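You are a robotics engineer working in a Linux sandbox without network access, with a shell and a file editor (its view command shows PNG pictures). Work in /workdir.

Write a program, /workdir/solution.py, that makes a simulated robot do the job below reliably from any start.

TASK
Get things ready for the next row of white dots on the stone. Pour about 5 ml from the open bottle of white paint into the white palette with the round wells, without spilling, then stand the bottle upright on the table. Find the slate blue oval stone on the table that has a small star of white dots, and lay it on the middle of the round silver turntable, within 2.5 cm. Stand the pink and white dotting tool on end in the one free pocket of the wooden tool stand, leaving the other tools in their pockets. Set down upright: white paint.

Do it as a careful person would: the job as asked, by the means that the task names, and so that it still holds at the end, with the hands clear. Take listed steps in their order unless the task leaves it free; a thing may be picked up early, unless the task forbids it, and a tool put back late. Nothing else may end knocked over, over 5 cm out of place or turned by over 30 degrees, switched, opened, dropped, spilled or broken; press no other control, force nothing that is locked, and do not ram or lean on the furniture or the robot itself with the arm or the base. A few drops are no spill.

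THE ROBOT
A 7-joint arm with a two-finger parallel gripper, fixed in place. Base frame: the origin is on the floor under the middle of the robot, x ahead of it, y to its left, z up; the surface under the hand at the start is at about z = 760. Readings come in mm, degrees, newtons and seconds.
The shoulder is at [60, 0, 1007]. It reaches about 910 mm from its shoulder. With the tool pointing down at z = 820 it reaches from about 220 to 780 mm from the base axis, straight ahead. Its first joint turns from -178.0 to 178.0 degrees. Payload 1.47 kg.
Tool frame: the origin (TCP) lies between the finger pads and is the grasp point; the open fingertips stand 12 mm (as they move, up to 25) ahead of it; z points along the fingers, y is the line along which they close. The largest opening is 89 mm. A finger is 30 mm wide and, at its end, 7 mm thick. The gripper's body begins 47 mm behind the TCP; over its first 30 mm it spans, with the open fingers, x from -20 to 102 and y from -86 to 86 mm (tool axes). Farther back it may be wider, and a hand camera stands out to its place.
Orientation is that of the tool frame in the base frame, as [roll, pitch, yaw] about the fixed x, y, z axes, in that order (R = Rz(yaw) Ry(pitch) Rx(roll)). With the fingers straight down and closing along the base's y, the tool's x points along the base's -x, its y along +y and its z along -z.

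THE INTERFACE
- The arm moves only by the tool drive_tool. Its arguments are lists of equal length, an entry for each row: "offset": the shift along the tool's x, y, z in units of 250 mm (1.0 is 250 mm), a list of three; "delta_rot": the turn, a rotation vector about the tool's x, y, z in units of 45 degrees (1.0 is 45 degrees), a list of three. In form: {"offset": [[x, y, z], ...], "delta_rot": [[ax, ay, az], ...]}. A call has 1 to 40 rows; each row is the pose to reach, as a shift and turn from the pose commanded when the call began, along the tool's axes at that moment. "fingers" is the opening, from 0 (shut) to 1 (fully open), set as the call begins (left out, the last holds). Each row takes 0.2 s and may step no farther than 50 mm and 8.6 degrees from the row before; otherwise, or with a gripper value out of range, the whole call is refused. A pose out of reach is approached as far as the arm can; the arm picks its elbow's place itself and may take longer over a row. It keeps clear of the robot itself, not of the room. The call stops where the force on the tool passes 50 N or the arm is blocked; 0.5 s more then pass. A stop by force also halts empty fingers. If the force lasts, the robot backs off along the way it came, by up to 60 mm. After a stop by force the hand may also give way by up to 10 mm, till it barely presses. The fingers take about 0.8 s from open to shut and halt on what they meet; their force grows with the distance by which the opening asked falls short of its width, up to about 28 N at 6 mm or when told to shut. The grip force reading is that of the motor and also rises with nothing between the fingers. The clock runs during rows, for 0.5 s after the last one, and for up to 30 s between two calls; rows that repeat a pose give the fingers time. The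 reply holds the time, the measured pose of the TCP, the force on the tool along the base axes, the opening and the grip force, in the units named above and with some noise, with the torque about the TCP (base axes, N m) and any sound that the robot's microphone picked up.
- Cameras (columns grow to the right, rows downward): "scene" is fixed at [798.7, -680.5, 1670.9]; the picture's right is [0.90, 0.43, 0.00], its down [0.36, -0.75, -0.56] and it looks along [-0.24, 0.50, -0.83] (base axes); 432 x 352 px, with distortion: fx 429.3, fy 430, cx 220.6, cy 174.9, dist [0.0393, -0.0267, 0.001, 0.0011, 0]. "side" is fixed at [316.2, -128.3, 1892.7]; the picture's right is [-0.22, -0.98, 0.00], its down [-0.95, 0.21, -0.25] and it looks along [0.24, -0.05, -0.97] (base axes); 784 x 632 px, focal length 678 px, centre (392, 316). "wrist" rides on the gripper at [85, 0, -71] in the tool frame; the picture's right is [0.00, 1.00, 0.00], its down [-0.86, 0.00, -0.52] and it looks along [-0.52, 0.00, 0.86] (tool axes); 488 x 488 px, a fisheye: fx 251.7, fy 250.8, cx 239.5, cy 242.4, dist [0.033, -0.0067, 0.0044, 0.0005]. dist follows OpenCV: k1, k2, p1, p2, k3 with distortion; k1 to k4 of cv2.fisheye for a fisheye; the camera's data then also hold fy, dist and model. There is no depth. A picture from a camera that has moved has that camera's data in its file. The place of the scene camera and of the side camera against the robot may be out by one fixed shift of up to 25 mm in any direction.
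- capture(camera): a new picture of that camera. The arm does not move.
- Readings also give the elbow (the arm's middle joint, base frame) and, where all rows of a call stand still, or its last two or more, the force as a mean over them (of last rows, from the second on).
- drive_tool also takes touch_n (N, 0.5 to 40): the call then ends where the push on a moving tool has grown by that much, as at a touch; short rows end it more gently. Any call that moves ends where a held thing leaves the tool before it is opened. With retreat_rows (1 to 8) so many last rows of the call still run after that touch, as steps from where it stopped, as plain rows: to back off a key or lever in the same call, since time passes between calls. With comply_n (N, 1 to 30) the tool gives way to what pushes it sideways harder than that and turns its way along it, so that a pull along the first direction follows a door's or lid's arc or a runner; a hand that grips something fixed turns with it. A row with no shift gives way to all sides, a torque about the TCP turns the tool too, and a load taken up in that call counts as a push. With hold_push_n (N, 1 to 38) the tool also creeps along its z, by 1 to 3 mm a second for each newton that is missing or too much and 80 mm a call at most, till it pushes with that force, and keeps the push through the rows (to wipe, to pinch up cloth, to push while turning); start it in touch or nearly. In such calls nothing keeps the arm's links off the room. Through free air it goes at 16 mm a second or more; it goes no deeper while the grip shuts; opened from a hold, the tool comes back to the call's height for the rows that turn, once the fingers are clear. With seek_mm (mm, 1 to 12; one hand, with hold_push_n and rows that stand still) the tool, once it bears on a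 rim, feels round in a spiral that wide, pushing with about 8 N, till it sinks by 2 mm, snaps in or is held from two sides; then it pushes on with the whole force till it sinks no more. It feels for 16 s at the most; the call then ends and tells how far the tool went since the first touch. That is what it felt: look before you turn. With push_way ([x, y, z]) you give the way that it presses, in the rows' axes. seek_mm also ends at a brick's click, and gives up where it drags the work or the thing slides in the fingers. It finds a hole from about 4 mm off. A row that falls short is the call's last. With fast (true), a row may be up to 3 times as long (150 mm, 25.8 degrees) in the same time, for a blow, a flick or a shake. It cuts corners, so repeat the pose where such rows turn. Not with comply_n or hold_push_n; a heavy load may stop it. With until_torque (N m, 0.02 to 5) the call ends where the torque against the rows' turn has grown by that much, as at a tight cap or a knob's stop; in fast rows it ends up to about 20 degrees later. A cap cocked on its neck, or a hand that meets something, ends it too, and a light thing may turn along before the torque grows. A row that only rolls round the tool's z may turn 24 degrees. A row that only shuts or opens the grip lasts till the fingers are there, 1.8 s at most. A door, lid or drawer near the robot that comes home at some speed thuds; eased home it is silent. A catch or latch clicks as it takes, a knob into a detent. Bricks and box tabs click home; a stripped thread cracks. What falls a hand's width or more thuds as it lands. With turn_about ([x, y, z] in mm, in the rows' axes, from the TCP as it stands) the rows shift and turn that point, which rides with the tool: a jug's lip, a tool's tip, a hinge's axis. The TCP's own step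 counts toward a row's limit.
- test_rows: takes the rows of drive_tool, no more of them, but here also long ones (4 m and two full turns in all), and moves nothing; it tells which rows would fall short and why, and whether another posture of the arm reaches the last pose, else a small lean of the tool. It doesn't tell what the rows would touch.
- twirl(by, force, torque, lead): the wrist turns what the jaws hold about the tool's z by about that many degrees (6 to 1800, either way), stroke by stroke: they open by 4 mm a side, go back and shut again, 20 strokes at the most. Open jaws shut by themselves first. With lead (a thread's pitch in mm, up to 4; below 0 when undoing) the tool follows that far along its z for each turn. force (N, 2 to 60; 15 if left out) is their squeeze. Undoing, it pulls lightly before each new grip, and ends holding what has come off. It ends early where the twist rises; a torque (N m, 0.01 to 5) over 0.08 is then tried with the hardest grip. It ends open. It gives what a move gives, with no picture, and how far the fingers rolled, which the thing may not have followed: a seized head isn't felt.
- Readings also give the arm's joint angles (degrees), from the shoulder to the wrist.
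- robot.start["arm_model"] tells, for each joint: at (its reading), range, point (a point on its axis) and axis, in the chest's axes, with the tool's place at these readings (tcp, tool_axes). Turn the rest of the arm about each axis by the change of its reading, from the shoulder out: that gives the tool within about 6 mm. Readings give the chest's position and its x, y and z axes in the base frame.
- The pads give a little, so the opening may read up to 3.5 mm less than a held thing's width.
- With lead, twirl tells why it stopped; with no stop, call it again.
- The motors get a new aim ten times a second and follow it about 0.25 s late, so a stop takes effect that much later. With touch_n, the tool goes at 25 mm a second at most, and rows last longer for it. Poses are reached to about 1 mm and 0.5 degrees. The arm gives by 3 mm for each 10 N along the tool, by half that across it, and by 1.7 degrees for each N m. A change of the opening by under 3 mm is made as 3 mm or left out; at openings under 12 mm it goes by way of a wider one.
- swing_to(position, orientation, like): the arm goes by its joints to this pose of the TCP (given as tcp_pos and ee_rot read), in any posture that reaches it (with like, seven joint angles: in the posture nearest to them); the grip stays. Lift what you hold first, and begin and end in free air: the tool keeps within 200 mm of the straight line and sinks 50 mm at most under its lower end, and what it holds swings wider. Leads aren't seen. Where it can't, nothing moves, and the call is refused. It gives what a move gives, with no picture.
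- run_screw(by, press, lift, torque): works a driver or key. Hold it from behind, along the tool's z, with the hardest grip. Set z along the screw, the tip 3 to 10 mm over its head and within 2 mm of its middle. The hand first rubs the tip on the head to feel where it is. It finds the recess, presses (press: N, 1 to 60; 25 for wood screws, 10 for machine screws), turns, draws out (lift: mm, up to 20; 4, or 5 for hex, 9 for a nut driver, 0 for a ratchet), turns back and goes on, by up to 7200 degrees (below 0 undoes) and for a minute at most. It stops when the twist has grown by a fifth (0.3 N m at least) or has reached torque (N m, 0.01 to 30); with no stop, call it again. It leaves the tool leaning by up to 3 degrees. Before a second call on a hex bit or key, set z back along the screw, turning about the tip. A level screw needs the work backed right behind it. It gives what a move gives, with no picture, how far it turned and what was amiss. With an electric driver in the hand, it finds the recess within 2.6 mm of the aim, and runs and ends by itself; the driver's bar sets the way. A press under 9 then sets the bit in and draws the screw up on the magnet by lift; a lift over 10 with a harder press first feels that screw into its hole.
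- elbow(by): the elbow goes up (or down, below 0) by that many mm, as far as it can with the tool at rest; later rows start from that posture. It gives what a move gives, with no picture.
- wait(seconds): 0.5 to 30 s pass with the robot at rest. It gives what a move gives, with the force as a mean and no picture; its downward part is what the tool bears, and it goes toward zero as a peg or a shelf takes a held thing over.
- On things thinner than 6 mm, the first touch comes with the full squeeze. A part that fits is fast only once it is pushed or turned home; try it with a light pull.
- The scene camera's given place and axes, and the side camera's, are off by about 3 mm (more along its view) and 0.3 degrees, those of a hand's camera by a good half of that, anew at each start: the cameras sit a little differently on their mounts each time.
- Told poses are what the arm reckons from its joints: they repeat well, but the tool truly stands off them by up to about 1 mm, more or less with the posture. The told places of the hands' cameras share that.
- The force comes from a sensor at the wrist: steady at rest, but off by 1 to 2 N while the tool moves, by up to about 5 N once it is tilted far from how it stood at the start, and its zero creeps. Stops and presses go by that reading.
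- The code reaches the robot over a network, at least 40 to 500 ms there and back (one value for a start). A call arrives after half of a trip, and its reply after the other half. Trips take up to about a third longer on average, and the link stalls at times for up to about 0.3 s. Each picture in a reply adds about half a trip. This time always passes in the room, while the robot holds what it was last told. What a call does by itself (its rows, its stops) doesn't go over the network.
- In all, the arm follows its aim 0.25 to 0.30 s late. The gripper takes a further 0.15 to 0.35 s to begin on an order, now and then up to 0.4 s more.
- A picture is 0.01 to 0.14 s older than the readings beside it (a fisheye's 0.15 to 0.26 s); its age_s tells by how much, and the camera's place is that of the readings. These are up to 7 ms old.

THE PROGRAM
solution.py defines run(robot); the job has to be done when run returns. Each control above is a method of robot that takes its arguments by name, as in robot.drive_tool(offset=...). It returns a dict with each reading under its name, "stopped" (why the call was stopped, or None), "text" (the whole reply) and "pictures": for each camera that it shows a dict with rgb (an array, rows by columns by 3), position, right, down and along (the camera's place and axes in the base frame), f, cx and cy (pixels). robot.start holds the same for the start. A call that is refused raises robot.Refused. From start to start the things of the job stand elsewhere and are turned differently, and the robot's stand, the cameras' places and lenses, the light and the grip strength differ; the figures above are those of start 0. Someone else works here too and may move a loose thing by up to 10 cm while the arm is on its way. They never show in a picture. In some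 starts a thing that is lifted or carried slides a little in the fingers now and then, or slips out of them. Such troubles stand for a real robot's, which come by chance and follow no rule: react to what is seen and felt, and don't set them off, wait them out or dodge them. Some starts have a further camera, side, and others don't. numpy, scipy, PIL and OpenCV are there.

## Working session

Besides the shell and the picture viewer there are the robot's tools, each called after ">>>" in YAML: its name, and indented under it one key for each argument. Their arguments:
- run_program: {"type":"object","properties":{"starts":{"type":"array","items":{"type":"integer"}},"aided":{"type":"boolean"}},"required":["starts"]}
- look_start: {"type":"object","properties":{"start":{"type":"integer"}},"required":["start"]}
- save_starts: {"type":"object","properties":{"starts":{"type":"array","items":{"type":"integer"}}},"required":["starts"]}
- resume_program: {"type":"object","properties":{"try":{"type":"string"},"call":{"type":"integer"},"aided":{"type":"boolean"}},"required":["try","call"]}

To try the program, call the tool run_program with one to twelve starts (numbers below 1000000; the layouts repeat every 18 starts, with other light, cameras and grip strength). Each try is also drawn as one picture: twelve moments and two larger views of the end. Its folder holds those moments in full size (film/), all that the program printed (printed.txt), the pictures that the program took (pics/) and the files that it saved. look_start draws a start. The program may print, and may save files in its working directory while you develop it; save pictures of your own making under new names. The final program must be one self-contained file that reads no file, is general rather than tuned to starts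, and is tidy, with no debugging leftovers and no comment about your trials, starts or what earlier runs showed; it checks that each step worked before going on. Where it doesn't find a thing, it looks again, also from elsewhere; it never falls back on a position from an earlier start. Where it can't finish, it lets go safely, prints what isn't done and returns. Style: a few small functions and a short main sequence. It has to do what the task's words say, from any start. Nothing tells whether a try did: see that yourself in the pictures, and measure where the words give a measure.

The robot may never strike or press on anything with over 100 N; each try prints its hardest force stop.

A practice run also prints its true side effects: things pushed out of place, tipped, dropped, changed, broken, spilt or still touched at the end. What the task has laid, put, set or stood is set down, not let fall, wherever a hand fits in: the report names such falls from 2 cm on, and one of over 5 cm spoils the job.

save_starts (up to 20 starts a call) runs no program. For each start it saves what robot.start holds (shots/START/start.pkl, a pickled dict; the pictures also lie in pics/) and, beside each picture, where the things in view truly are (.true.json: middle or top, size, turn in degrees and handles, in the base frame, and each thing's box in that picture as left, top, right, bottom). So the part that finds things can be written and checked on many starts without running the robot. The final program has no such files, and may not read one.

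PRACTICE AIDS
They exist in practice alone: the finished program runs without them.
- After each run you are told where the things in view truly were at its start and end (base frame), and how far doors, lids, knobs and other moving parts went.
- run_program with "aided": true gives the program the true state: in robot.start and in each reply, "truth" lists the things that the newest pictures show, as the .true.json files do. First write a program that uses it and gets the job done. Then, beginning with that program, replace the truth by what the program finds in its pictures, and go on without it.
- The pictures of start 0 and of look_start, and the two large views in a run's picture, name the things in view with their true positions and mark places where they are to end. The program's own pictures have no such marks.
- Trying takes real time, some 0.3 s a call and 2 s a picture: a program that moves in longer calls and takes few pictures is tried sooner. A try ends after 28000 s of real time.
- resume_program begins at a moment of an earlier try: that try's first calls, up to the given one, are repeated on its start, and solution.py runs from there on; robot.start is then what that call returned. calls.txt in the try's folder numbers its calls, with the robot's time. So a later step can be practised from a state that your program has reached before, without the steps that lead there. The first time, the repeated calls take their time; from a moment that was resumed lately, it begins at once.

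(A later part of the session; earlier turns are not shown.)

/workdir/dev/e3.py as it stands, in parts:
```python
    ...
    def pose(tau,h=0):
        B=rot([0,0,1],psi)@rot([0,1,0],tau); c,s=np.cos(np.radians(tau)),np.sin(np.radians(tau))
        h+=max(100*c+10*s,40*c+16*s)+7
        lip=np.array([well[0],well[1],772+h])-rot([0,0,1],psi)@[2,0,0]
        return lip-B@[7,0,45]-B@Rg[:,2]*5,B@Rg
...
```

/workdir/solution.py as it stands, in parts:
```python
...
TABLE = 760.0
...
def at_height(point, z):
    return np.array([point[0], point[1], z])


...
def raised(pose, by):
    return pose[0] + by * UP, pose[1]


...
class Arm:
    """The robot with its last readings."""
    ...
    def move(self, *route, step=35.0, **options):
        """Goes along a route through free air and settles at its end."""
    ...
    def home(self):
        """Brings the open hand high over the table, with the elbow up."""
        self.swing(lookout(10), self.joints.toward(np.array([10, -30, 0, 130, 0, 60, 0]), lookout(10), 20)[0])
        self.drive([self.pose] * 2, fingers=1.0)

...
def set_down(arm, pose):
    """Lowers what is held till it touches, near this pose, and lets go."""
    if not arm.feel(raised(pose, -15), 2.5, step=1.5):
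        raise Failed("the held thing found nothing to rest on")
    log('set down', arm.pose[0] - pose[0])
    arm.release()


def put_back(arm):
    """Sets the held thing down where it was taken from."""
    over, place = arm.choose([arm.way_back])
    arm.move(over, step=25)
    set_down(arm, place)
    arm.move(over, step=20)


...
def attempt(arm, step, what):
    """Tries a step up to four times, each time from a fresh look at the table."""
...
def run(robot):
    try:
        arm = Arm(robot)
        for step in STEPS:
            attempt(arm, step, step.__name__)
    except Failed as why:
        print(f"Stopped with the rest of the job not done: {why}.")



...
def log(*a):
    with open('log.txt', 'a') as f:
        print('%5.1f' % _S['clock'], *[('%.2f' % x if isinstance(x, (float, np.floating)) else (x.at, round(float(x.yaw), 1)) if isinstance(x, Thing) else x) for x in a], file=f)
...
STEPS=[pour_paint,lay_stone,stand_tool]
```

```bash
cd /workdir; cat > dev/final.py <<'EOF'
import glob,re
text=''
for f in sorted(glob.glob('/workdir/src/*.py')):
    text+=open(f).read()
lines=[l for l in text.split('\n') if not l.strip().startswith('log(') and not l.rstrip().endswith('# dev')]
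text='\n'.join(lines)
old='''        for step in STEPS:
            attempt(arm, step, step.__name__)
'''
new='''        attempt(arm, pour_paint, "pouring the paint and standing the bottle upright")
        attempt(arm, lay_stone, "laying the stone on the turntable")
        attempt(arm, stand_tool, "standing the dotting tool in its pocket")
'''
assert old in text
text=text.replace(old,new).rstrip('\n')+'\n'
text=re.sub(r'\n+(# -{20,} )',r'\n\n\n\1',text)
open('/workdir/solution.py','w').write(text)
EOF
python dev/final.py; wc -l solution.py; awk 'length>120{print FILENAME": "FNR}' solution.py; python -m pyflakes solution.py; python -m pycodestyle --max-line-length=120 solution.py | head; grep -n -E "open\(|pickle|truth|\blog\(|STEPS|dev" solution.py
python - <<'EOF'
import ast,re,collections
src=open('/workdir/solution.py').read(); t=ast.parse(src)
names=[n.name for n in ast.walk(t) if isinstance(n,(ast.FunctionDef,ast.ClassDef))]
for n in t.body:
    if isinstance(n,ast.Assign):
        names+= [x.id for x in ast.walk(n.targets[0]) if isinstance(x,ast.Name)]
for n in names:
    if len(re.findall(r'\b'+n+r'\b',src))<2: print('unused',n)
exec(src)
print(sorted(((n.end_lineno-n.lineno+1,n.name) for n in ast.walk(t) if isinstance(n,ast.FunctionDef)),reverse=True)[:8])
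EOF
tail -45 solution.py
```

```text
872 solution.py
176:            level = np.log(light(view.colours(tcp + (bands - place) @ pose.T)) + 20)
203:    dy, dx = np.gradient(blur(np.log(level + 10), 1.0))
294:        inner, ring, outer = np.log(light(view.colours(places)) + 10)
322:    level = np.log(light(view.colours(rings.reshape(-1, 36, 3))) + 10).reshape(rings.shape[:3])
unused run
[(24, 'find_palette'), (18, 'trickle'), (18, 'find_mount'), (17, 'find_bottle'), (16, 'insert'), (14, 'stand_tool'), (14, 'pour_paint'), (14, 'lay_stone')]
        arm.release(9)
        arm.move((arm.pose[0] - 60 * arm.pose[1][:, 2], arm.pose[1]), step=15)
        if not pink_at(arm.look(), pocket.at + 5 * UP):
            raise Failed("the tool does not stand in the pocket")
    finally:
        arm.move(aloft(arm.pose, np.inf, over[0][2]), near, step=20)


# ---------------------------------------------------------------- the job

def clear(arm):
    """Ends with the hand empty and out of the way."""
    try:
        if arm.way_back:
            put_back(arm)
    except Failed:
        if arm.way_back:
            raise
    arm.home()


def attempt(arm, step, what):
    """Tries a step up to four times, each time from a fresh look at the table."""
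    trouble = None
    for _ in range(4):
        try:
            step(arm)
            trouble = None
        except Failed as why:
            trouble = why
        clear(arm)
        if trouble is None or isinstance(trouble, Beyond):
            break
    if trouble:
        print(f"Not done: {what} ({trouble}).")


def run(robot):
    try:
        arm = Arm(robot)
        attempt(arm, pour_paint, "pouring the paint and standing the bottle upright")
        attempt(arm, lay_stone, "laying the stone on the turntable")
        attempt(arm, stand_tool, "standing the dotting tool in its pocket")
    except Failed as why:
        print(f"Stopped with the rest of the job not done: {why}.")
python3.13: No module named pyflakes
python3.13: No module named pycodestyle
```

```bash
cd /workdir; cp src/90_main.py dev/90_main_old.py; cat > src/90_main.py <<'EOF'
# ---------------------------------------------------------------- the job

def clear(arm):
    """Ends with the hand empty and out of the way; what cannot be put back is set down right below."""
    try:
        if arm.way_back:
            put_back(arm)
    except Failed:
        if arm.way_back:
            set_down(arm, (at_height(arm.pose[0], TABLE), arm.pose[1]))
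            arm.move(raised(arm.pose, 90), step=20)
    arm.home()


def attempt(arm, step):
    """Tries a step up to four times, each time from a fresh look at the table; gives whether it worked."""
    for _ in range(4):
        try:
            step(arm)
            return True
        except Failed as why:
            print(f"Step broken off: {why}.")
            if isinstance(why, Beyond):
                break
        finally:
            clear(arm)
    return False


def run(robot):
    steps = {"pour the paint and stand the bottle upright": pour_paint,
             "lay the stone on the turntable": lay_stone,
             "stand the dotting tool in its pocket": stand_tool}
    try:
        arm = Arm(robot)
        for what, step in list(steps.items()):
            if attempt(arm, step):
                del steps[what]
    except Failed as why:
        print(f"Stopped early: {why}.")
    for what in steps:
        print(f"Not done: {what}.")
EOF
cat > dev/final.py <<'EOF'
import glob,re
text=''
for f in sorted(glob.glob('/workdir/src/*.py')):
    text+=open(f).read()
lines=[l for l in text.split('\n') if not l.strip().startswith('log(') and not l.rstrip().endswith('# dev')]
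text='\n'.join(lines).rstrip('\n')+'\n'
text=re.sub(r'\n+(# -{20,} )',r'\n\n\n\1',text)
open('/workdir/solution.py','w').write(text)
EOF
python dev/final.py; wc -l solution.py; awk 'length>120{print FILENAME": "FNR}' solution.py; python -c "exec(open('solution.py').read()); print('ok')"; ls runs/045_start1039 | head -8; ls runs/045_start1039/pics | head; ls runs/045_start1039/pics | wc -l; cat runs/045_start1039/pics/030*.json | head -c 1200; cat dev/wv.py; head -20 runs/045_start1039/calls.txt
```

```text
877 solution.py
ok
calls.txt
film
film.png
log.txt
look001.pkl
look002.pkl
look003.pkl
look004.pkl
000_scene.json
000_scene.png
000_side.json
000_side.png
000_wrist.json
000_wrist.png
004_wrist.json
004_wrist.png
006_wrist.json
006_wrist.png
100
# wv.py cols RUN x,y looks : rectified views of the well + mouth crop
import sys,pickle,glob,numpy as np
sys.path.insert(0,'dev')
exec(''.join(open(f).read() for f in sorted(glob.glob('src/[1-4]*.py'))))
log=lambda *a:None
from PIL import Image,ImageDraw
def load(run,k):
    pic,pose,mount=pickle.load(open(f'runs/{run}/look{k:03d}.pkl','rb'))
    return View(pic,pose[0]+pose[1]@mount),pose,pic
def rng(ks):
    for k in ks.split(','):
        yield from (range(int(k.split('-')[0]),int(k.split('-')[1])+1) if '-' in k else [int(k)])
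if __name__=='__main__':
  n=int(sys.argv[1]); ims=[]
  for a in sys.argv[2:]:
    run,xy,ks=a.split(':'); c=np.array([*map(float,xy.split(',')),0])
    for k in rng(ks):
        v,pose,pic=load(run,k)
        im=v.colours(v.plan(PALETTE_TOP-1,23,0.2,c))[::-1]
        lo,hi=np.percentile(im,[0.5,99]); im=Image.fromarray(np.clip((im-lo*.8)/(hi-lo*.8)*255,0,255).astype('u1'))
        m=Image.fromarray(np.array(pic['rgb'],'u1')).crop((185,205,301,300)).resize((231,189),Image.BICUBIC)
        t=Image.new('RGB',(231,420)); t.paste(im,(0,0)); t.paste(m,(0,231))
        tilt=np.degrees(np.arccos((pose[1]@HOLD[2])[2]))
        ImageDraw.Draw(t).text((3,3),f'{run[4:]}:{k} {tilt:.1f}',fill=(255,0,0)); ims.append(t)
  w,h=ims[0].size; M=Image.new('RGB',(w*min(n,len(ims)),h*((len(ims)+n-1)//n)))
  for k,i in enumerate(ims): M.paste(i,(w*(k%n),h*(k//n)))
  M.save('v/m.png')
1 4.1 s swing_to
2 5.4 s drive_tool
3 5.8 s capture
4 7.7 s drive_tool
5 8.1 s capture
6 11.9 s drive_tool
7 12.3 s capture
8 16.4 s drive_tool
9 16.8 s capture
10 22.1 s swing_to
11 24.5 s drive_tool
12 25.0 s capture
13 26.8 s drive_tool
14 30.5 s drive_tool
15 32.4 s drive_tool
16 34.6 s drive_tool
17 35.1 s capture
18 39.3 s drive_tool
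19 39.9 s capture
20 42.6 s drive_toolcat: 'runs/045_start1039/pics/030*.json': No such file or directory
```

>>> run_program:
  starts: [1051,1052,1053,1054,1055,1056,1057,1058,1059,1060,1061,1062]

```text
start 1051: the program ran to its end; ended at 229 s after 126 calls; force stops 0; side effects: none; picture: runs/046_start1051/film.png
truly, at the start (base frame, mm): white paint bottle middle [434.0, 166.0, 810.0], turned 71.0 degrees; paint palette middle [618.0, 272.0, 767.0], turned 49.0 degrees; craft table top [620.0, 150.0, 760.0], turned -90.0 degrees; slate blue oval stone middle [766.0, 263.0, 770.0], turned -87.0 degrees; turntable top top [580.0, -120.0, 793.0], turned -90.0 degrees; pink and white dotting tool middle [703.0, 94.0, 766.0], turned 4.0 degrees; free tool stand pocket top [862.0, 42.0, 768.0], turned -90.0 degrees; paint bottle cap middle [410.0, 400.0, 767.0], turned -90.0 degrees; paper towel middle [638.0, 162.0, 760.0], its own corners [[507.0, 310.0, 760.0], [489.0, 31.0, 760.0], [769.0, 13.0, 760.0], [787.0, 293.0, 760.0]], 100% lying open; blue paint pot middle [610.0, 400.0, 774.0], turned -90.0 degrees
truly, at the end (base frame, mm): white paint bottle middle [434.0, 166.0, 810.0], turned 76.0 degrees; paint palette middle [618.0, 272.0, 767.0], turned 49.0 degrees; craft table top [620.0, 150.0, 760.0], turned -90.0 degrees; slate blue oval stone middle [581.0, -121.0, 802.0], turned -103.0 degrees; turntable top top [580.0, -120.0, 793.0], turned -90.0 degrees; pink and white dotting tool middle [864.0, 39.0, 836.0], turned -71.0 degrees; free tool stand pocket top [862.0, 42.0, 768.0], turned -90.0 degrees; turntable plate middle [580.0, -120.0, 788.0], turned to -0.3 degrees (shut 0.0, open 360.0); paper towel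 middle [638.0, 162.0, 760.0], its own corners [[507.0, 310.0, 760.0], [489.0, 31.0, 760.0], [769.0, 13.0, 760.0], [787.0, 293.0, 760.0]], 100% lying open; cotton swab middle [641.0, -35.0, 762.0], turned -100.0 degrees; cotton swab middle [663.0, -35.0, 762.0], turned -93.0 degrees; cotton swab middle [685.0, -35.0, 762.0], turned -86.0 degrees; work lamp head middle [860.0, 197.0, 1171.0], turned to -0.0 degrees (shut -40.0, open 40.0)
truly, parts that move: turntable plate turns from 0 (shut) to 360 (open) degrees: -0 at the start, -0.3 to -0 on the way, -0.3 at the end; work lamp head turns from -40 (shut) to 40 (open) degrees: -0 at the start, -0 to -0 on the way, -0 at the end; dial turns from 0 (shut) to 355 (open) degrees: 0 at the start, 0 to 0 on the way, 0 at the end

start 1052: the program ran to its end; ended at 357 s after 182 calls; force stops 0; side effects: slate blue oval stone was let fall 4 cm into its place; picture: runs/046_start1052/film.png
truly, at the start (base frame, mm): white paint bottle middle [431.0, 351.0, 810.0], turned -100.0 degrees; paint palette middle [724.0, 189.0, 767.0], turned 112.0 degrees; craft table top [620.0, 150.0, 760.0], turned -90.0 degrees; slate blue oval stone middle [527.0, 163.0, 770.0], turned -87.0 degrees; turntable top top [580.0, -120.0, 793.0], turned -90.0 degrees; pink and white dotting tool middle [703.0, 94.0, 766.0], turned 4.0 degrees; free tool stand pocket top [862.0, 42.0, 768.0], turned -90.0 degrees; paint bottle cap middle [410.0, 400.0, 767.0], turned -90.0 degrees; small mixing cup middle [545.0, 495.0, 780.0], turned -90.0 degrees; blue paint pot middle [610.0, 400.0, 774.0], turned -90.0 degrees; left table drawer middle [419.0, 530.0, 659.0], slid to 0.0 (shut 0.0, open 320.0)
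truly, at the end (base frame, mm): white paint bottle middle [430.0, 352.0, 810.0], turned -95.0 degrees; paint palette middle [724.0, 189.0, 767.0], turned 112.0 degrees; craft table top [620.0, 150.0, 760.0], turned -90.0 degrees; slate blue oval stone middle [578.0, -17.0, 769.0], turned -66.0 degrees; turntable top top [580.0, -121.0, 793.0], turned -99.0 degrees; pink and white dotting tool middle [864.0, 40.0, 836.0], turned -59.0 degrees; free tool stand pocket top [862.0, 42.0, 768.0], turned -90.0 degrees; turntable plate middle [580.0, -121.0, 788.0], turned to -8.8 degrees (shut 0.0, open 360.0); paper towel middle [638.0, 162.0, 760.0], its own corners [[507.0, 310.0, 760.0], [489.0, 31.0, 760.0], [769.0, 13.0, 760.0], [787.0, 293.0, 760.0]], 100% lying open; cotton swab middle [641.0, -35.0, 762.0], turned -100.0 degrees; cotton swab middle [663.0, -35.0, 762.0], turned -93.0 degrees; cotton swab middle [685.0, -35.0, 762.0], turned -86.0 degrees; work lamp head middle [860.0, 197.0, 1171.0], turned to -0.0 degrees (shut -40.0, open 40.0)
truly, parts that move: left table drawer slides from 0 (shut) to 320 (open) mm: 0 at the start, 0 to 0 on the way, 0 at the end; turntable plate turns from 0 (shut) to 360 (open) degrees: -0 at the start, -9.2 to -0 on the way, -8.8 at the end; work lamp head turns from -40 (shut) to 40 (open) degrees: -0 at the start, -0 to -0 on the way, -0 at the end
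Step broken off: the fingers have lost their hold.
Step broken off: the fingers met something on their way down.
Step broken off: the fingers met something on their way down.
Step broken off: the fingers met something on their way down.
Not done: lay the stone on the turntable.

start 1053: the program ran to its end; ended at 235 s after 137 calls; force stops 0; side effects: none; picture: runs/046_start1053/film.png
truly, at the start (base frame, mm): white paint bottle middle [461.0, 548.0, 810.0], turned 165.0 degrees; paint palette middle [542.0, 266.0, 767.0], turned -103.0 degrees; craft table top [620.0, 250.0, 760.0], turned -90.0 degrees; slate blue oval stone middle [521.0, 402.0, 769.0], turned -87.0 degrees; turntable top top [580.0, -20.0, 793.0], turned -90.0 degrees; pink and white dotting tool middle [703.0, 194.0, 766.0], turned 4.0 degrees; free tool stand pocket top [862.0, 142.0, 768.0], turned -90.0 degrees; paint bottle cap middle [410.0, 500.0, 767.0], turned -90.0 degrees
truly, at the end (base frame, mm): white paint bottle middle [460.0, 549.0, 810.0], turned 165.0 degrees; paint palette middle [542.0, 266.0, 767.0], turned -103.0 degrees; craft table top [620.0, 250.0, 760.0], turned -90.0 degrees; slate blue oval stone middle [581.0, -19.0, 802.0], turned -92.0 degrees; turntable top top [580.0, -20.0, 793.0], turned -90.0 degrees; pink and white dotting tool middle [866.0, 139.0, 835.0], turned -33.0 degrees; free tool stand pocket top [862.0, 142.0, 768.0], turned -90.0 degrees; turntable plate middle [580.0, -20.0, 788.0], turned to -0.3 degrees (shut 0.0, open 360.0); painting turntable middle [580.0, -20.0, 770.0], turned -90.0 degrees; cotton swab middle [641.0, 65.0, 762.0], turned -100.0 degrees; cotton swab middle [663.0, 65.0,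 762.0], turned -93.0 degrees; cotton swab middle [685.0, 65.0, 762.0], turned -86.0 degrees; black round stone middle [550.0, -180.0, 770.0], turned -82.0 degrees; rinsing water cup middle [750.0, 15.0, 798.0], turned -90.0 degrees; paper towel middle [638.0, 262.0, 760.0], its own corners [[507.0, 410.0, 760.0], [490.0, 131.0, 760.0], [769.0, 113.0, 760.0], [787.0, 393.0, 760.0]], 100% lying open
truly, parts that move: turntable plate turns from 0 (shut) to 360 (open) degrees: -0 at the start, -0.4 to -0 on the way, -0.3 at the end

start 1054: the program ran to its end; ended at 274 s after 153 calls; force stops 0; side effects: none; picture: runs/046_start1054/film.png
truly, at the start (base frame, mm): white paint bottle middle [362.0, 393.0, 810.0], turned -125.0 degrees; paint palette middle [553.0, 381.0, 767.0], turned 21.0 degrees; craft table top [620.0, 250.0, 760.0], turned -90.0 degrees; slate blue oval stone middle [553.0, 149.0, 770.0], turned -87.0 degrees; turntable top top [580.0, -20.0, 793.0], turned -90.0 degrees; pink and white dotting tool middle [703.0, 194.0, 766.0], turned 4.0 degrees; free tool stand pocket top [862.0, 142.0, 768.0], turned -90.0 degrees; turntable plate middle [580.0, -20.0, 788.0], turned to -0.0 degrees (shut 0.0, open 360.0); painting turntable middle [580.0, -20.0, 770.0], turned -90.0 degrees; cotton swab middle [641.0, 65.0, 762.0], turned -100.0 degrees; cotton swab middle [663.0, 65.0, 762.0], turned -93.0 degrees; cotton swab middle [685.0, 65.0, 762.0], turned -86.0 degrees; paper towel middle [638.0, 262.0, 760.0], its own corners [[507.0, 410.0, 760.0], [490.0, 131.0, 760.0], [769.0, 113.0, 760.0], [787.0, 393.0, 760.0]], 100% lying open; black round stone middle [550.0, -180.0, 770.0], turned -82.0 degrees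; rinsing water cup middle [750.0, 15.0, 798.0], turned -90.0 degrees; right table drawer middle [419.0, -130.0, 659.0], slid to 0.0 (shut 0.0, open 320.0)
truly, at the end (base frame, mm): white paint bottle middle [362.0, 395.0, 810.0], turned -125.0 degrees; paint palette middle [553.0, 379.0, 767.0], turned 21.0 degrees; craft table top [620.0, 250.0, 760.0], turned -90.0 degrees; slate blue oval stone middle [580.0, -19.0, 802.0], turned -91.0 degrees; turntable top top [580.0, -20.0, 793.0], turned -90.0 degrees; pink and white dotting tool middle [864.0, 141.0, 836.0], turned -7.0 degrees; free tool stand pocket top [862.0, 142.0, 768.0], turned -90.0 degrees; turntable plate middle [580.0, -20.0, 788.0], turned to 0.5 degrees (shut 0.0, open 360.0); painting turntable middle [580.0, -20.0, 770.0], turned -90.0 degrees; cotton swab middle [641.0, 65.0, 762.0], turned -100.0 degrees; cotton swab middle [663.0, 65.0, 762.0], turned -93.0 degrees; cotton swab middle [685.0, 65.0, 762.0], turned -86.0 degrees; black round stone middle [550.0, -180.0, 770.0], turned -82.0 degrees; rinsing water cup middle [750.0, 15.0, 798.0], turned -90.0 degrees; paper towel middle [638.0, 261.0, 760.0], its own corners [[506.0, 408.0, 760.0], [490.0, 129.0, 760.0], [770.0, 113.0, 760.0], [786.0, 392.0, 760.0]], 100% lying open
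truly, parts that move: turntable plate turns from 0 (shut) to 360 (open) degrees: -0 at the start, -0 to 0.5 on the way, 0.5 at the end; right table drawer slides from 0 (shut) to 320 (open) mm: 0 at the start, 0 to 0 on the way, 0 at the end

start 1055: the program ran to its end; ended at 230 s after 138 calls; force stops 0; side effects: none; picture: runs/046_start1055/film.png
truly, at the start (base frame, mm): white paint bottle middle [428.0, 313.0, 810.0], turned -76.0 degrees; paint palette middle [576.0, 287.0, 767.0], turned -101.0 degrees; craft table top [620.0, 200.0, 760.0], turned -90.0 degrees; slate blue oval stone middle [780.0, 261.0, 769.0], turned -87.0 degrees; turntable top top [580.0, -70.0, 793.0], turned -90.0 degrees; pink and white dotting tool middle [703.0, 144.0, 766.0], turned 4.0 degrees; free tool stand pocket top [862.0, 92.0, 768.0], turned -90.0 degrees; black round stone middle [550.0, -230.0, 770.0], turned -82.0 degrees; teal oval stone middle [545.0, -330.0, 769.0], turned -10.0 degrees; turntable plate middle [580.0, -70.0, 788.0], turned to -0.0 degrees (shut 0.0, open 360.0); painting turntable middle [580.0, -70.0, 770.0], turned -90.0 degrees; varnish brush middle [625.0, -300.0, 765.0], turned 91.0 degrees; purple mandala stone middle [550.0, -455.0, 769.0], turned -100.0 degrees; cotton swab middle [641.0, 15.0, 762.0], turned -100.0 degrees; cotton swab middle [663.0, 15.0, 762.0], turned -93.0 degrees
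truly, at the end (base frame, mm): white paint bottle middle [427.0, 321.0, 810.0], turned -65.0 degrees; paint palette middle [576.0, 287.0, 767.0], turned -101.0 degrees; craft table top [620.0, 200.0, 760.0], turned -90.0 degrees; slate blue oval stone middle [588.0, -72.0, 802.0], turned -109.0 degrees; turntable top top [580.0, -70.0, 793.0], turned -90.0 degrees; pink and white dotting tool middle [864.0, 89.0, 836.0], turned -69.0 degrees; free tool stand pocket top [862.0, 92.0, 768.0], turned -90.0 degrees; turntable plate middle [580.0, -70.0, 788.0], turned to 0.3 degrees (shut 0.0, open 360.0); painting turntable middle [580.0, -70.0, 770.0], turned -90.0 degrees; cotton swab middle [641.0, 15.0, 762.0], turned -100.0 degrees; cotton swab middle [663.0, 15.0, 762.0], turned -93.0 degrees; paper towel middle [638.0, 212.0, 760.0], its own corners [[507.0, 360.0, 760.0], [490.0, 81.0, 760.0], [770.0, 64.0, 760.0], [787.0, 343.0, 760.0]], 100% lying open; cotton swab middle [685.0, 15.0, 762.0], turned -86.0 degrees; rinsing water cup middle [750.0, -35.0, 798.0], turned -90.0 degrees; work lamp head middle [860.0, 247.0, 1171.0], turned to -0.0 degrees (shut -40.0, open 40.0)
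truly, parts that move: turntable plate turns from 0 (shut) to 360 (open) degrees: -0 at the start, -0.1 to 0.3 on the way, 0.3 at the end; work lamp head turns from -40 (shut) to 40 (open) degrees: -0 at the start, -0 to -0 on the way, -0 at the end

start 1056: the program ran to its end; ended at 217 s after 127 calls; force stops 0; side effects: none; picture: runs/046_start1056/film.png
truly, at the start (base frame, mm): white paint bottle middle [292.0, 279.0, 810.0], turned 158.0 degrees; paint palette middle [670.0, 258.0, 767.0], turned -58.0 degrees; craft table top [620.0, 150.0, 760.0], turned -90.0 degrees; slate blue oval stone middle [511.0, 77.0, 770.0], turned -87.0 degrees; turntable top top [580.0, -120.0, 793.0], turned -90.0 degrees; pink and white dotting tool middle [703.0, 94.0, 766.0], turned 4.0 degrees; free tool stand pocket top [862.0, 42.0, 768.0], turned -90.0 degrees; turntable plate middle [580.0, -120.0, 788.0], turned to -0.0 degrees (shut 0.0, open 360.0); painting turntable middle [580.0, -120.0, 770.0], turned -90.0 degrees; cotton swab middle [641.0, -35.0, 762.0], turned -100.0 degrees; cotton swab middle [663.0, -35.0, 762.0], turned -93.0 degrees; black round stone middle [550.0, -280.0, 770.0], turned -82.0 degrees; cotton swab middle [685.0, -35.0, 762.0], turned -86.0 degrees
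truly, at the end (base frame, mm): white paint bottle middle [292.0, 278.0, 810.0], turned 158.0 degrees; paint palette middle [670.0, 258.0, 767.0], turned -58.0 degrees; craft table top [620.0, 150.0, 760.0], turned -90.0 degrees; slate blue oval stone middle [580.0, -120.0, 802.0], turned -104.0 degrees; turntable top top [580.0, -120.0, 793.0], turned -90.0 degrees; pink and white dotting tool middle [865.0, 40.0, 836.0], turned -20.0 degrees; free tool stand pocket top [862.0, 42.0, 768.0], turned -90.0 degrees; turntable plate middle [580.0, -120.0, 788.0], turned to 0.0 degrees (shut 0.0, open 360.0); paper towel middle [638.0, 162.0, 760.0], its own corners [[507.0, 311.0, 760.0], [490.0, 32.0, 764.0], [769.0, 13.0, 760.0], [787.0, 293.0, 760.0]], 100% lying open; cotton swab middle [641.0, -35.0, 762.0], turned -100.0 degrees; painting turntable middle [580.0, -120.0, 770.0], turned -90.0 degrees; cotton swab middle [663.0, -35.0, 762.0], turned -93.0 degrees; cotton swab middle [685.0, -35.0, 762.0], turned -86.0 degrees; work lamp head middle [860.0, 197.0, 1171.0], turned to -0.0 degrees (shut -40.0, open 40.0)
truly, parts that move: turntable plate turns from 0 (shut) to 360 (open) degrees: -0 at the start, -0.1 to -0 on the way, 0 at the end; work lamp head turns from -40 (shut) to 40 (open) degrees: -0 at the start, -0 to -0 on the way, -0 at the end; right table drawer slides from 0 (shut) to 320 (open) mm: 0 at the start, 0 to 0 on the way, 0 at the end

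start 1057: the program ran to its end; ended at 215 s after 124 calls; force stops 0; side effects: none; picture: runs/046_start1057/film.png
truly, at the start (base frame, mm): white paint bottle middle [266.0, 280.0, 810.0], turned -39.0 degrees; paint palette middle [620.0, 328.0, 767.0], turned -61.0 degrees; craft table top [620.0, 200.0, 760.0], turned -90.0 degrees; slate blue oval stone middle [528.0, 116.0, 770.0], turned -87.0 degrees; turntable top top [580.0, -70.0, 793.0], turned -90.0 degrees; pink and white dotting tool middle [703.0, 144.0, 766.0], turned 4.0 degrees; free tool stand pocket top [862.0, 92.0, 768.0], turned -90.0 degrees; paint bottle cap middle [410.0, 450.0, 767.0], turned -90.0 degrees; small mixing cup middle [545.0, 545.0, 780.0], turned -90.0 degrees; blue paint pot middle [610.0, 450.0, 774.0], turned -90.0 degrees; left table drawer middle [419.0, 580.0, 659.0], slid to 0.0 (shut 0.0, open 320.0); paper towel middle [638.0, 212.0, 760.0], its own corners [[507.0, 360.0, 760.0], [490.0, 81.0, 760.0], [769.0, 63.0, 760.0], [787.0, 343.0, 760.0]], 100% lying open; pink pot lid middle [650.0, 535.0, 784.0], turned -90.0 degrees; pink paint pot middle [650.0, 535.0, 773.0], turned -90.0 degrees; bare oval cement stone middle [550.0, 660.0, 769.0], turned -102.0 degrees
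truly, at the end (base frame, mm): white paint bottle middle [266.0, 281.0, 810.0], turned -40.0 degrees; paint palette middle [620.0, 328.0, 767.0], turned -61.0 degrees; craft table top [620.0, 200.0, 760.0], turned -90.0 degrees; slate blue oval stone middle [581.0, -71.0, 802.0], turned -99.0 degrees; turntable top top [580.0, -70.0, 793.0], turned -90.0 degrees; pink and white dotting tool middle [864.0, 91.0, 836.0], turned -17.0 degrees; free tool stand pocket top [862.0, 92.0, 768.0], turned -90.0 degrees; turntable plate middle [580.0, -70.0, 788.0], turned to -0.4 degrees (shut 0.0, open 360.0); cotton swab middle [641.0, 15.0, 762.0], turned -100.0 degrees; cotton swab middle [663.0, 15.0, 762.0], turned -93.0 degrees; paper towel middle [638.0, 211.0, 760.0], its own corners [[508.0, 361.0, 760.0], [489.0, 81.0, 760.0], [768.0, 62.0, 760.0], [787.0, 342.0, 760.0]], 100% lying open; cotton swab middle [685.0, 15.0, 762.0], turned -86.0 degrees; rinsing water cup middle [750.0, -35.0, 798.0], turned -90.0 degrees; work lamp head middle [860.0, 247.0, 1171.0], turned to -0.0 degrees (shut -40.0, open 40.0)
truly, parts that move: left table drawer slides from 0 (shut) to 320 (open) mm: 0 at the start, 0 to 0 on the way, 0 at the end; turntable plate turns from 0 (shut) to 360 (open) degrees: -0 at the start, -0.4 to -0 on the way, -0.4 at the end; work lamp head turns from -40 (shut) to 40 (open) degrees: -0 at the start, -0 to -0 on the way, -0 at the end

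start 1058: the program ran to its end; ended at 340 s after 146 calls; force stops 0; side effects: none; picture: runs/046_start1058/film.png
truly, at the start (base frame, mm): white paint bottle middle [360.0, 503.0, 810.0], turned -47.0 degrees; paint palette middle [579.0, 312.0, 767.0], turned -29.0 degrees; craft table top [670.0, 200.0, 760.0], turned -90.0 degrees; slate blue oval stone middle [727.0, 267.0, 770.0], turned -87.0 degrees; turntable top top [630.0, -70.0, 793.0], turned -90.0 degrees; pink and white dotting tool middle [753.0, 144.0, 766.0], turned 4.0 degrees; free tool stand pocket top [912.0, 92.0, 768.0], turned -90.0 degrees; turntable plate middle [630.0, -70.0, 788.0], turned to -0.0 degrees (shut 0.0, open 360.0); painting turntable middle [630.0, -70.0, 770.0], turned -90.0 degrees; black round stone middle [600.0, -230.0, 770.0], turned -82.0 degrees; cotton swab middle [691.0, 15.0, 762.0], turned -100.0 degrees; cotton swab middle [713.0, 15.0, 762.0], turned -93.0 degrees; cotton swab middle [735.0, 15.0, 762.0], turned -86.0 degrees; right table drawer middle [469.0, -180.0, 659.0], slid to 0.0 (shut 0.0, open 320.0); teal oval stone middle [595.0, -330.0, 769.0], turned -10.0 degrees; rinsing water cup middle [800.0, -35.0, 798.0], turned -90.0 degrees
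truly, at the end (base frame, mm): white paint bottle middle [360.0, 506.0, 810.0], turned -47.0 degrees; paint palette middle [579.0, 312.0, 767.0], turned -29.0 degrees; craft table top [670.0, 200.0, 760.0], turned -90.0 degrees; slate blue oval stone middle [631.0, -70.0, 802.0], turned -96.0 degrees; turntable top top [630.0, -70.0, 793.0], turned -90.0 degrees; pink and white dotting tool middle [915.0, 91.0, 836.0], turned -17.0 degrees; free tool stand pocket top [913.0, 92.0, 768.0], turned -90.0 degrees; turntable plate middle [630.0, -70.0, 788.0], turned to 0.2 degrees (shut 0.0, open 360.0); painting turntable middle [630.0, -70.0, 770.0], turned -90.0 degrees; cotton swab middle [691.0, 15.0, 762.0], turned -100.0 degrees; cotton swab middle [713.0, 15.0, 762.0], turned -93.0 degrees; paper towel middle [688.0, 212.0, 760.0], its own corners [[557.0, 360.0, 760.0], [540.0, 81.0, 760.0], [819.0, 64.0, 760.0], [836.0, 343.0, 760.0]], 100% lying open; cotton swab middle [735.0, 15.0, 762.0], turned -86.0 degrees
truly, parts that move: turntable plate turns from 0 (shut) to 360 (open) degrees: -0 at the start, -0.7 to 0.2 on the way, 0.2 at the end; right table drawer slides from 0 (shut) to 320 (open) mm: 0 at the start, 0 to 0 on the way, 0 at the end; left table drawer slides from 0 (shut) to 320 (open) mm: 0 at the start, 0 to 0 on the way, 0 at the end

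start 1059: the program ran to its end; ended at 299 s after 167 calls; force stops 0; side effects: none; picture: runs/046_start1059/film.png
truly, at the start (base frame, mm): white paint bottle middle [432.0, 476.0, 810.0], turned -111.0 degrees; paint palette middle [777.0, 274.0, 767.0], turned -97.0 degrees; craft table top [620.0, 150.0, 760.0], turned -90.0 degrees; slate blue oval stone middle [571.0, 194.0, 770.0], turned -87.0 degrees; turntable top top [580.0, -120.0, 793.0], turned -90.0 degrees; pink and white dotting tool middle [703.0, 94.0, 766.0], turned 4.0 degrees; free tool stand pocket top [862.0, 42.0, 768.0], turned -90.0 degrees; paint bottle cap middle [410.0, 400.0, 767.0], turned -90.0 degrees; paper towel middle [638.0, 162.0, 760.0], its own corners [[507.0, 311.0, 760.0], [489.0, 31.0, 760.0], [769.0, 13.0, 760.0], [787.0, 293.0, 760.0]], 100% lying open
truly, at the end (base frame, mm): white paint bottle middle [431.0, 486.0, 810.0], turned -99.0 degrees; paint palette middle [777.0, 274.0, 767.0], turned -97.0 degrees; craft table top [620.0, 150.0, 760.0], turned -90.0 degrees; slate blue oval stone middle [580.0, -119.0, 802.0], turned -99.0 degrees; turntable top top [580.0, -120.0, 793.0], turned -90.0 degrees; pink and white dotting tool middle [864.0, 41.0, 836.0], turned -14.0 degrees; free tool stand pocket top [862.0, 42.0, 768.0], turned -90.0 degrees; turntable plate middle [580.0, -120.0, 788.0], turned to -0.2 degrees (shut 0.0, open 360.0); paper towel middle [638.0, 162.0, 760.0], its own corners [[507.0, 310.0, 760.0], [490.0, 31.0, 760.0], [769.0, 14.0, 760.0], [787.0, 293.0, 760.0]], 100% lying open; cotton swab middle [641.0, -35.0, 762.0], turned -100.0 degrees; cotton swab middle [663.0, -35.0, 762.0], turned -93.0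 degrees; cotton swab middle [685.0, -35.0, 762.0], turned -86.0 degrees; work lamp head middle [860.0, 197.0, 1171.0], turned to -0.0 degrees (shut -40.0, open 40.0)
truly, parts that move: turntable plate turns from 0 (shut) to 360 (open) degrees: -0 at the start, -0.2 to 0.2 on the way, -0.2 at the end; work lamp head turns from -40 (shut) to 40 (open) degrees: -0 at the start, -0 to -0 on the way, -0 at the end; dial turns from 0 (shut) to 355 (open) degrees: 0 at the start, 0 to 0 on the way, 0 at the end

start 1060: the program ran to its end; ended at 289 s after 154 calls; force stops 0; side effects: none; picture: runs/046_start1060/film.png
truly, at the start (base frame, mm): white paint bottle middle [346.0, 342.0, 810.0], turned -4.0 degrees; paint palette middle [745.0, 231.0, 767.0], turned -165.0 degrees; craft table top [670.0, 100.0, 760.0], turned -90.0 degrees; slate blue oval stone middle [608.0, 191.0, 770.0], turned -87.0 degrees; turntable top top [630.0, -170.0, 793.0], turned -90.0 degrees; pink and white dotting tool middle [753.0, 44.0, 766.0], turned 4.0 degrees; free tool stand pocket top [912.0, -8.0, 768.0], turned -90.0 degrees; turntable plate middle [630.0, -170.0, 788.0], turned to -0.0 degrees (shut 0.0, open 360.0); painting turntable middle [630.0, -170.0, 770.0], turned -90.0 degrees; black round stone middle [600.0, -330.0, 770.0], turned -82.0 degrees; cotton swab middle [691.0, -85.0, 762.0], turned -100.0 degrees
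truly, at the end (base frame, mm): white paint bottle middle [346.0, 342.0, 810.0], turned -10.0 degrees; paint palette middle [745.0, 231.0, 767.0], turned -165.0 degrees; craft table top [670.0, 100.0, 760.0], turned -90.0 degrees; slate blue oval stone middle [632.0, -171.0, 802.0], turned -106.0 degrees; turntable top top [630.0, -170.0, 793.0], turned -91.0 degrees; pink and white dotting tool middle [915.0, -9.0, 836.0], turned -13.0 degrees; free tool stand pocket top [912.0, -8.0, 768.0], turned -90.0 degrees; paper towel middle [688.0, 112.0, 760.0], its own corners [[557.0, 260.0, 760.0], [540.0, -19.0, 760.0], [819.0, -36.0, 760.0], [836.0, 243.0, 760.0]], 100% lying open; turntable plate middle [630.0, -170.0, 788.0], turned to -0.6 degrees (shut 0.0, open 360.0); paint bottle cap middle [460.0, 350.0, 767.0], turned -90.0 degrees; cotton swab middle [691.0, -85.0, 762.0], turned -100.0 degrees; painting turntable middle [630.0, -170.0, 770.0], turned -90.0 degrees
truly, parts that move: turntable plate turns from 0 (shut) to 360 (open) degrees: -0 at the start, -0.7 to -0 on the way, -0.6 at the end; left table drawer slides from 0 (shut) to 320 (open) mm: 0 at the start, 0 to 0 on the way, 0 at the end; work lamp head turns from -40 (shut) to 40 (open) degrees: -0 at the start, -0 to -0 on the way, -0 at the end

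start 1061: the program ran to its end; ended at 287 s after 137 calls; force stops 0; side effects: none; picture: runs/046_start1061/film.png
truly, at the start (base frame, mm): white paint bottle middle [279.0, 410.0, 810.0], turned -54.0 degrees; paint palette middle [760.0, 172.0, 767.0], turned 161.0 degrees; craft table top [620.0, 100.0, 760.0], turned -90.0 degrees; slate blue oval stone middle [742.0, -11.0, 770.0], turned -87.0 degrees; turntable top top [580.0, -170.0, 793.0], turned -90.0 degrees; pink and white dotting tool middle [703.0, 44.0, 766.0], turned 4.0 degrees; free tool stand pocket top [862.0, -8.0, 768.0], turned -90.0 degrees; turntable plate middle [580.0, -170.0, 788.0], turned to -0.0 degrees (shut 0.0, open 360.0); painting turntable middle [580.0, -170.0, 770.0], turned -90.0 degrees; cotton swab middle [641.0, -85.0, 762.0], turned -100.0 degrees; cotton swab middle [663.0, -85.0, 762.0], turned -93.0 degrees; paper towel middle [638.0, 112.0, 760.0], its own corners [[507.0, 260.0, 760.0], [489.0, -19.0, 760.0], [769.0, -37.0, 760.0], [787.0, 243.0, 760.0]], 100% lying open; cotton swab middle [685.0, -85.0, 762.0], turned -86.0 degrees; rinsing water cup middle [750.0, -135.0, 798.0], turned -90.0 degrees; black round stone middle [550.0, -330.0, 770.0], turned -82.0 degrees; green and white dotting tool middle [864.0, 24.0, 836.0], turned -43.0 degrees
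truly, at the end (base frame, mm): white paint bottle middle [279.0, 412.0, 810.0], turned -54.0 degrees; paint palette middle [760.0, 172.0, 767.0], turned 161.0 degrees; craft table top [620.0, 100.0, 760.0], turned -90.0 degrees; slate blue oval stone middle [580.0, -169.0, 802.0], turned -108.0 degrees; turntable top top [580.0, -170.0, 793.0], turned -89.0 degrees; pink and white dotting tool middle [865.0, -10.0, 836.0], turned -12.0 degrees; free tool stand pocket top [862.0, -8.0, 768.0], turned -90.0 degrees; paper towel middle [638.0, 112.0, 760.0], its own corners [[507.0, 260.0, 760.0], [489.0, -19.0, 760.0], [769.0, -37.0, 760.0], [787.0, 242.0, 760.0]], 100% lying open; turntable plate middle [580.0, -170.0, 788.0], turned to 0.9 degrees (shut 0.0, open 360.0); cotton swab middle [641.0, -85.0, 762.0], turned -100.0 degrees; work lamp head middle [860.0, 147.0, 1171.0], turned to -0.0 degrees (shut -40.0, open 40.0); cotton swab middle [663.0, -85.0, 762.0], turned -93.0 degrees; painting turntable middle [580.0, -170.0, 770.0], turned -90.0 degrees; paint bottle cap middle [410.0, 350.0, 767.0], turned -90.0 degrees; cotton swab middle [685.0, -85.0, 762.0], turned -86.0 degrees
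truly, parts that move: turntable plate turns from 0 (shut) to 360 (open) degrees: -0 at the start, -1.1 to 0.9 on the way, 0.9 at the end; work lamp head turns from -40 (shut) to 40 (open) degrees: -0 at the start, -0 to -0 on the way, -0 at the end

start 1062: the program ran to its end; ended at 359 s after 167 calls; force stops 0; side effects: none; picture: runs/046_start1062/film.png
truly, at the start (base frame, mm): white paint bottle middle [279.0, 112.0, 810.0], turned 57.0 degrees; paint palette middle [766.0, -8.0, 766.0], turned 37.0 degrees; craft table top [620.0, -150.0, 760.0], turned -90.0 degrees; slate blue oval stone middle [622.0, -18.0, 770.0], turned -87.0 degrees; turntable top top [580.0, -420.0, 793.0], turned -90.0 degrees; pink and white dotting tool middle [703.0, -206.0, 766.0], turned 4.0 degrees; free tool stand pocket top [862.0, -258.0, 768.0], turned -90.0 degrees; turntable plate middle [580.0, -420.0, 788.0], turned to -0.0 degrees (shut 0.0, open 360.0); painting turntable middle [580.0, -420.0, 770.0], turned -90.0 degrees; cotton swab middle [641.0, -335.0, 762.0], turned -100.0 degrees; cotton swab middle [663.0, -335.0, 762.0], turned -93.0 degrees; black round stone middle [550.0, -580.0, 770.0], turned -82.0 degrees; paper towel middle [638.0, -138.0, 760.0], its own corners [[507.0, 11.0, 760.0], [489.0, -269.0, 760.0], [769.0, -287.0, 760.0], [787.0, -7.0, 760.0]], 100% lying open; cotton swab middle [685.0, -335.0, 762.0], turned -86.0 degrees
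truly, at the end (base frame, mm): white paint bottle middle [275.0, 120.0, 810.0], turned 42.0 degrees; paint palette middle [766.0, -8.0, 766.0], turned 37.0 degrees; craft table top [620.0, -150.0, 760.0], turned -90.0 degrees; slate blue oval stone middle [580.0, -420.0, 802.0], turned -129.0 degrees; turntable top top [580.0, -420.0, 793.0], turned -90.0 degrees; pink and white dotting tool middle [866.0, -258.0, 835.0], turned 6.0 degrees; free tool stand pocket top [862.0, -258.0, 768.0], turned -90.0 degrees; paint bottle cap middle [410.0, 100.0, 767.0], turned -90.0 degrees; small mixing cup middle [545.0, 195.0, 780.0], turned -90.0 degrees; blue paint pot middle [610.0, 100.0, 774.0], turned -90.0 degrees; pink pot lid middle [650.0, 185.0, 784.0], turned -90.0 degrees; paint bottle cap middle [750.0, 140.0, 856.0], turned -105.0 degrees; pink paint pot middle [650.0, 185.0, 773.0], turned -90.0 degrees; bare oval cement stone middle [550.0, 310.0, 769.0], turned -102.0 degrees; wooden stirring stick middle [603.0, 270.0, 761.0], turned -94.0 degrees; teal pot lid middle [665.0, 260.0, 784.0], turned -90.0 degrees
truly, parts that move: turntable plate turns from 0 (shut) to 360 (open) degrees: -0 at the start, -0.1 to -0 on the way, -0.1 at the end; dial turns from 0 (shut) to 355 (open) degrees: 0 at the start, 0 to 0 on the way, 0 at the end; work lamp head turns from -40 (shut) to 40 (open) degrees: -0 at the start, -0 to -0 on the way, -0 at the end; swab box lid turns from 0 (shut) to 115 (open) degrees: -0 at the start, -0 to -0 on the way, -0 at the end
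```

View /workdir/runs/046_start1052/film.png

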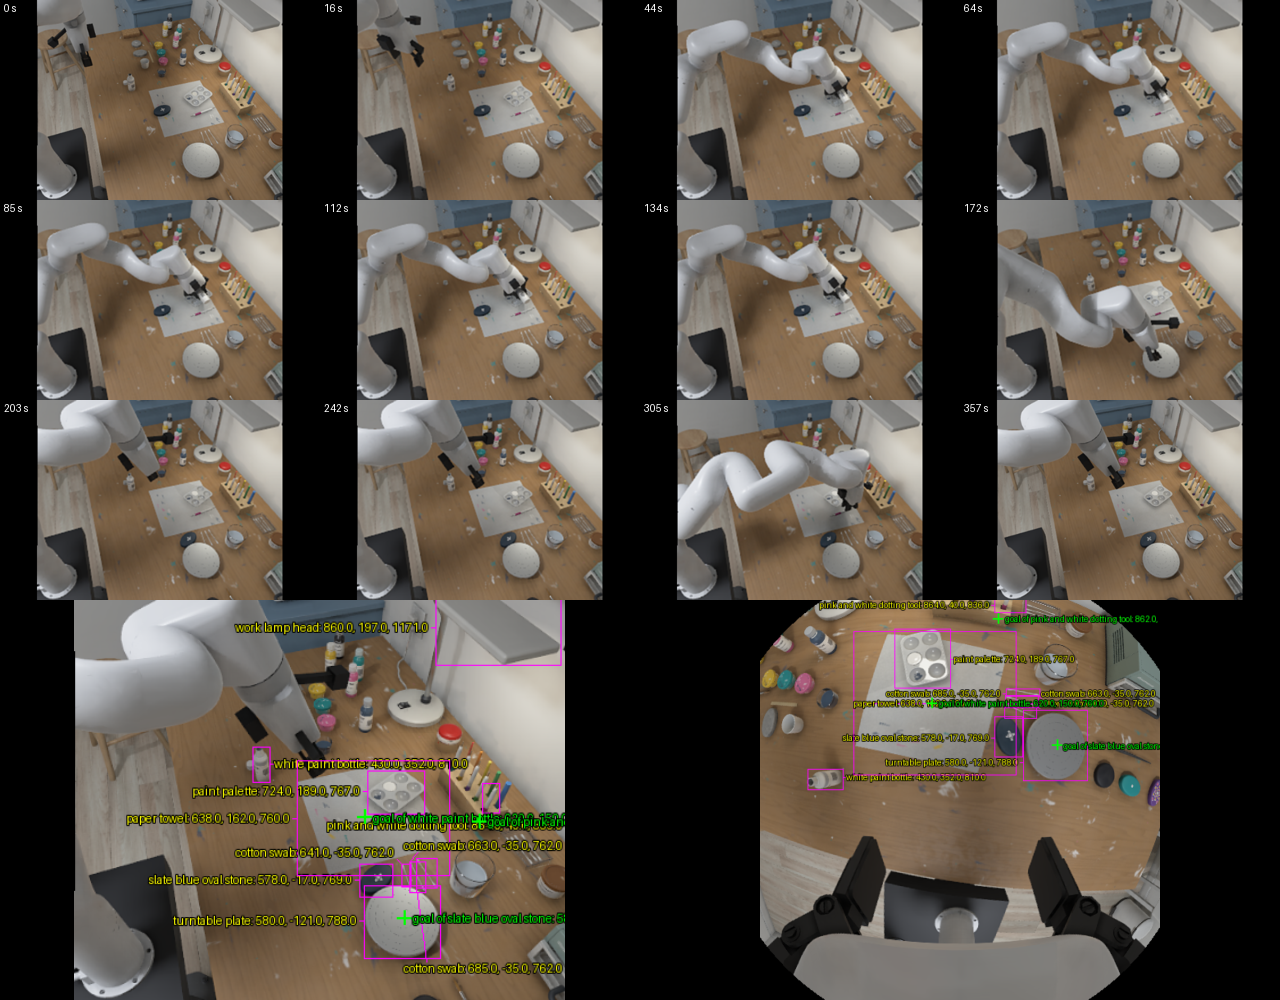

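```bash
cd /workdir; cp solution.py dev/final_046.py; ls runs/046_start1052; ls runs/046_start1052/pics | grep png | tr '\n' ' '; cat runs/046_start1052/pics/006_wrist.json; sed -n 95,150p runs/046_start1052/calls.txt | tr '\n' ';'; for d in runs/046*; do echo $d; cat $d/printed.txt; done
```

```text
calls.txt
film
film.png
pics
printed.txt
solution.py
000_scene.png 000_side.png 000_wrist.png 003_wrist.png 006_wrist.png 009_wrist.png 012_wrist.png 015_wrist.png 021_wrist.png 024_wrist.png 026_wrist.png 029_wrist.png 031_wrist.png 034_wrist.png 036_wrist.png 039_wrist.png 041_wrist.png 044_wrist.png 046_wrist.png 049_wrist.png 051_wrist.png 054_wrist.png 056_wrist.png 059_wrist.png 061_wrist.png 064_wrist.png 066_wrist.png 069_wrist.png 071_wrist.png 074_wrist.png 076_wrist.png 079_wrist.png 081_wrist.png 084_wrist.png 086_wrist.png 088_wrist.png 091_wrist.png 093_wrist.png 096_wrist.png 098_wrist.png 107_wrist.png 113_wrist.png 116_wrist.png 118_wrist.png 120_wrist.png 123_wrist.png 137_wrist.png 139_wrist.png 142_wrist.png 144_wrist.png 146_wrist.png 154_wrist.png 156_wrist.png 159_wrist.png 161_wrist.png 163_wrist.png 171_wrist.png 173_wrist.png 175_wrist.png 178_wrist.png 180_wrist.png 188_wrist.png 190_wrist.png 192_wrist.png 194_wrist.png 196_wrist.png 214_wrist.png {"position": [508.9, 80.3, 1194.8], "right": [0.1781, -0.9841, 0.001], "down": [-0.9652, -0.1744, 0.195], "along": [-0.1917, -0.0357, -0.9808], "f": 251.7, "cx": 239.5, "cy": 242.4, "fy": 250.8, "dist": [0.033, -0.0067, 0.0044, 0.0005], "model": "fisheye", "age_s": 0.226}95 178.6 s drive_tool;96 179.0 s capture;97 181.6 s drive_tool;98 182.0 s capture;99 184.1 s drive_tool;100 186.0 s drive_tool;101 189.2 s drive_tool;102 190.7 s drive_tool;103 192.9 s drive_tool;104 195.1 s drive_tool;105 198.3 s drive_tool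;106 201.4 s drive_tool;107 203.3 s swing_to;108 205.7 s drive_tool;109 208.2 s drive_tool;110 208.6 s capture;111 211.3 s drive_tool;112 211.7 s capture;113 214.9 s drive_tool;114 215.3 s capture;115 218.4 s drive_tool;116 218.8 s capture;117 221.6 s drive_tool;118 222.0 s capture;119 224.2 s drive_tool;120 225.6 s drive_tool;121 228.9 s drive_tool;122 230.8 s swing_to;123 232.5 s drive_tool;124 235.0 s drive_tool;125 235.4 s capture;126 238.2 s drive_tool;127 238.6 s capture;128 241.8 s drive_tool;129 242.2 s capture;130 245.3 s drive_tool;131 245.7 s capture;132 248.5 s drive_tool;133 248.9 s capture;134 251.1 s drive_tool;135 252.4 s drive_tool;136 255.8 s drive_tool;137 257.7 s swing_to;138 259.4 s drive_tool;139 261.9 s drive_tool;140 262.4 s capture;141 265.1 s drive_tool;142 265.5 s capture;143 268.7 s drive_tool;144 269.1 s capture;145 272.3 s drive_tool;146 272.7 s capture;147 275.4 s drive_tool;148 275.8 s capture;149 277.9 s drive_tool;150 279.3 s drive_tool;runs/046_start1051
runs/046_start1052
Step broken off: the fingers have lost their hold.
Step broken off: the fingers met something on their way down.
Step broken off: the fingers met something on their way down.
Step broken off: the fingers met something on their way down.
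Not done: lay the stone on the turntable.
runs/046_start1053
runs/046_start1054
runs/046_start1055
runs/046_start1056
runs/046_start1057
runs/046_start1058
runs/046_start1059
runs/046_start1060
runs/046_start1061
runs/046_start1062
```

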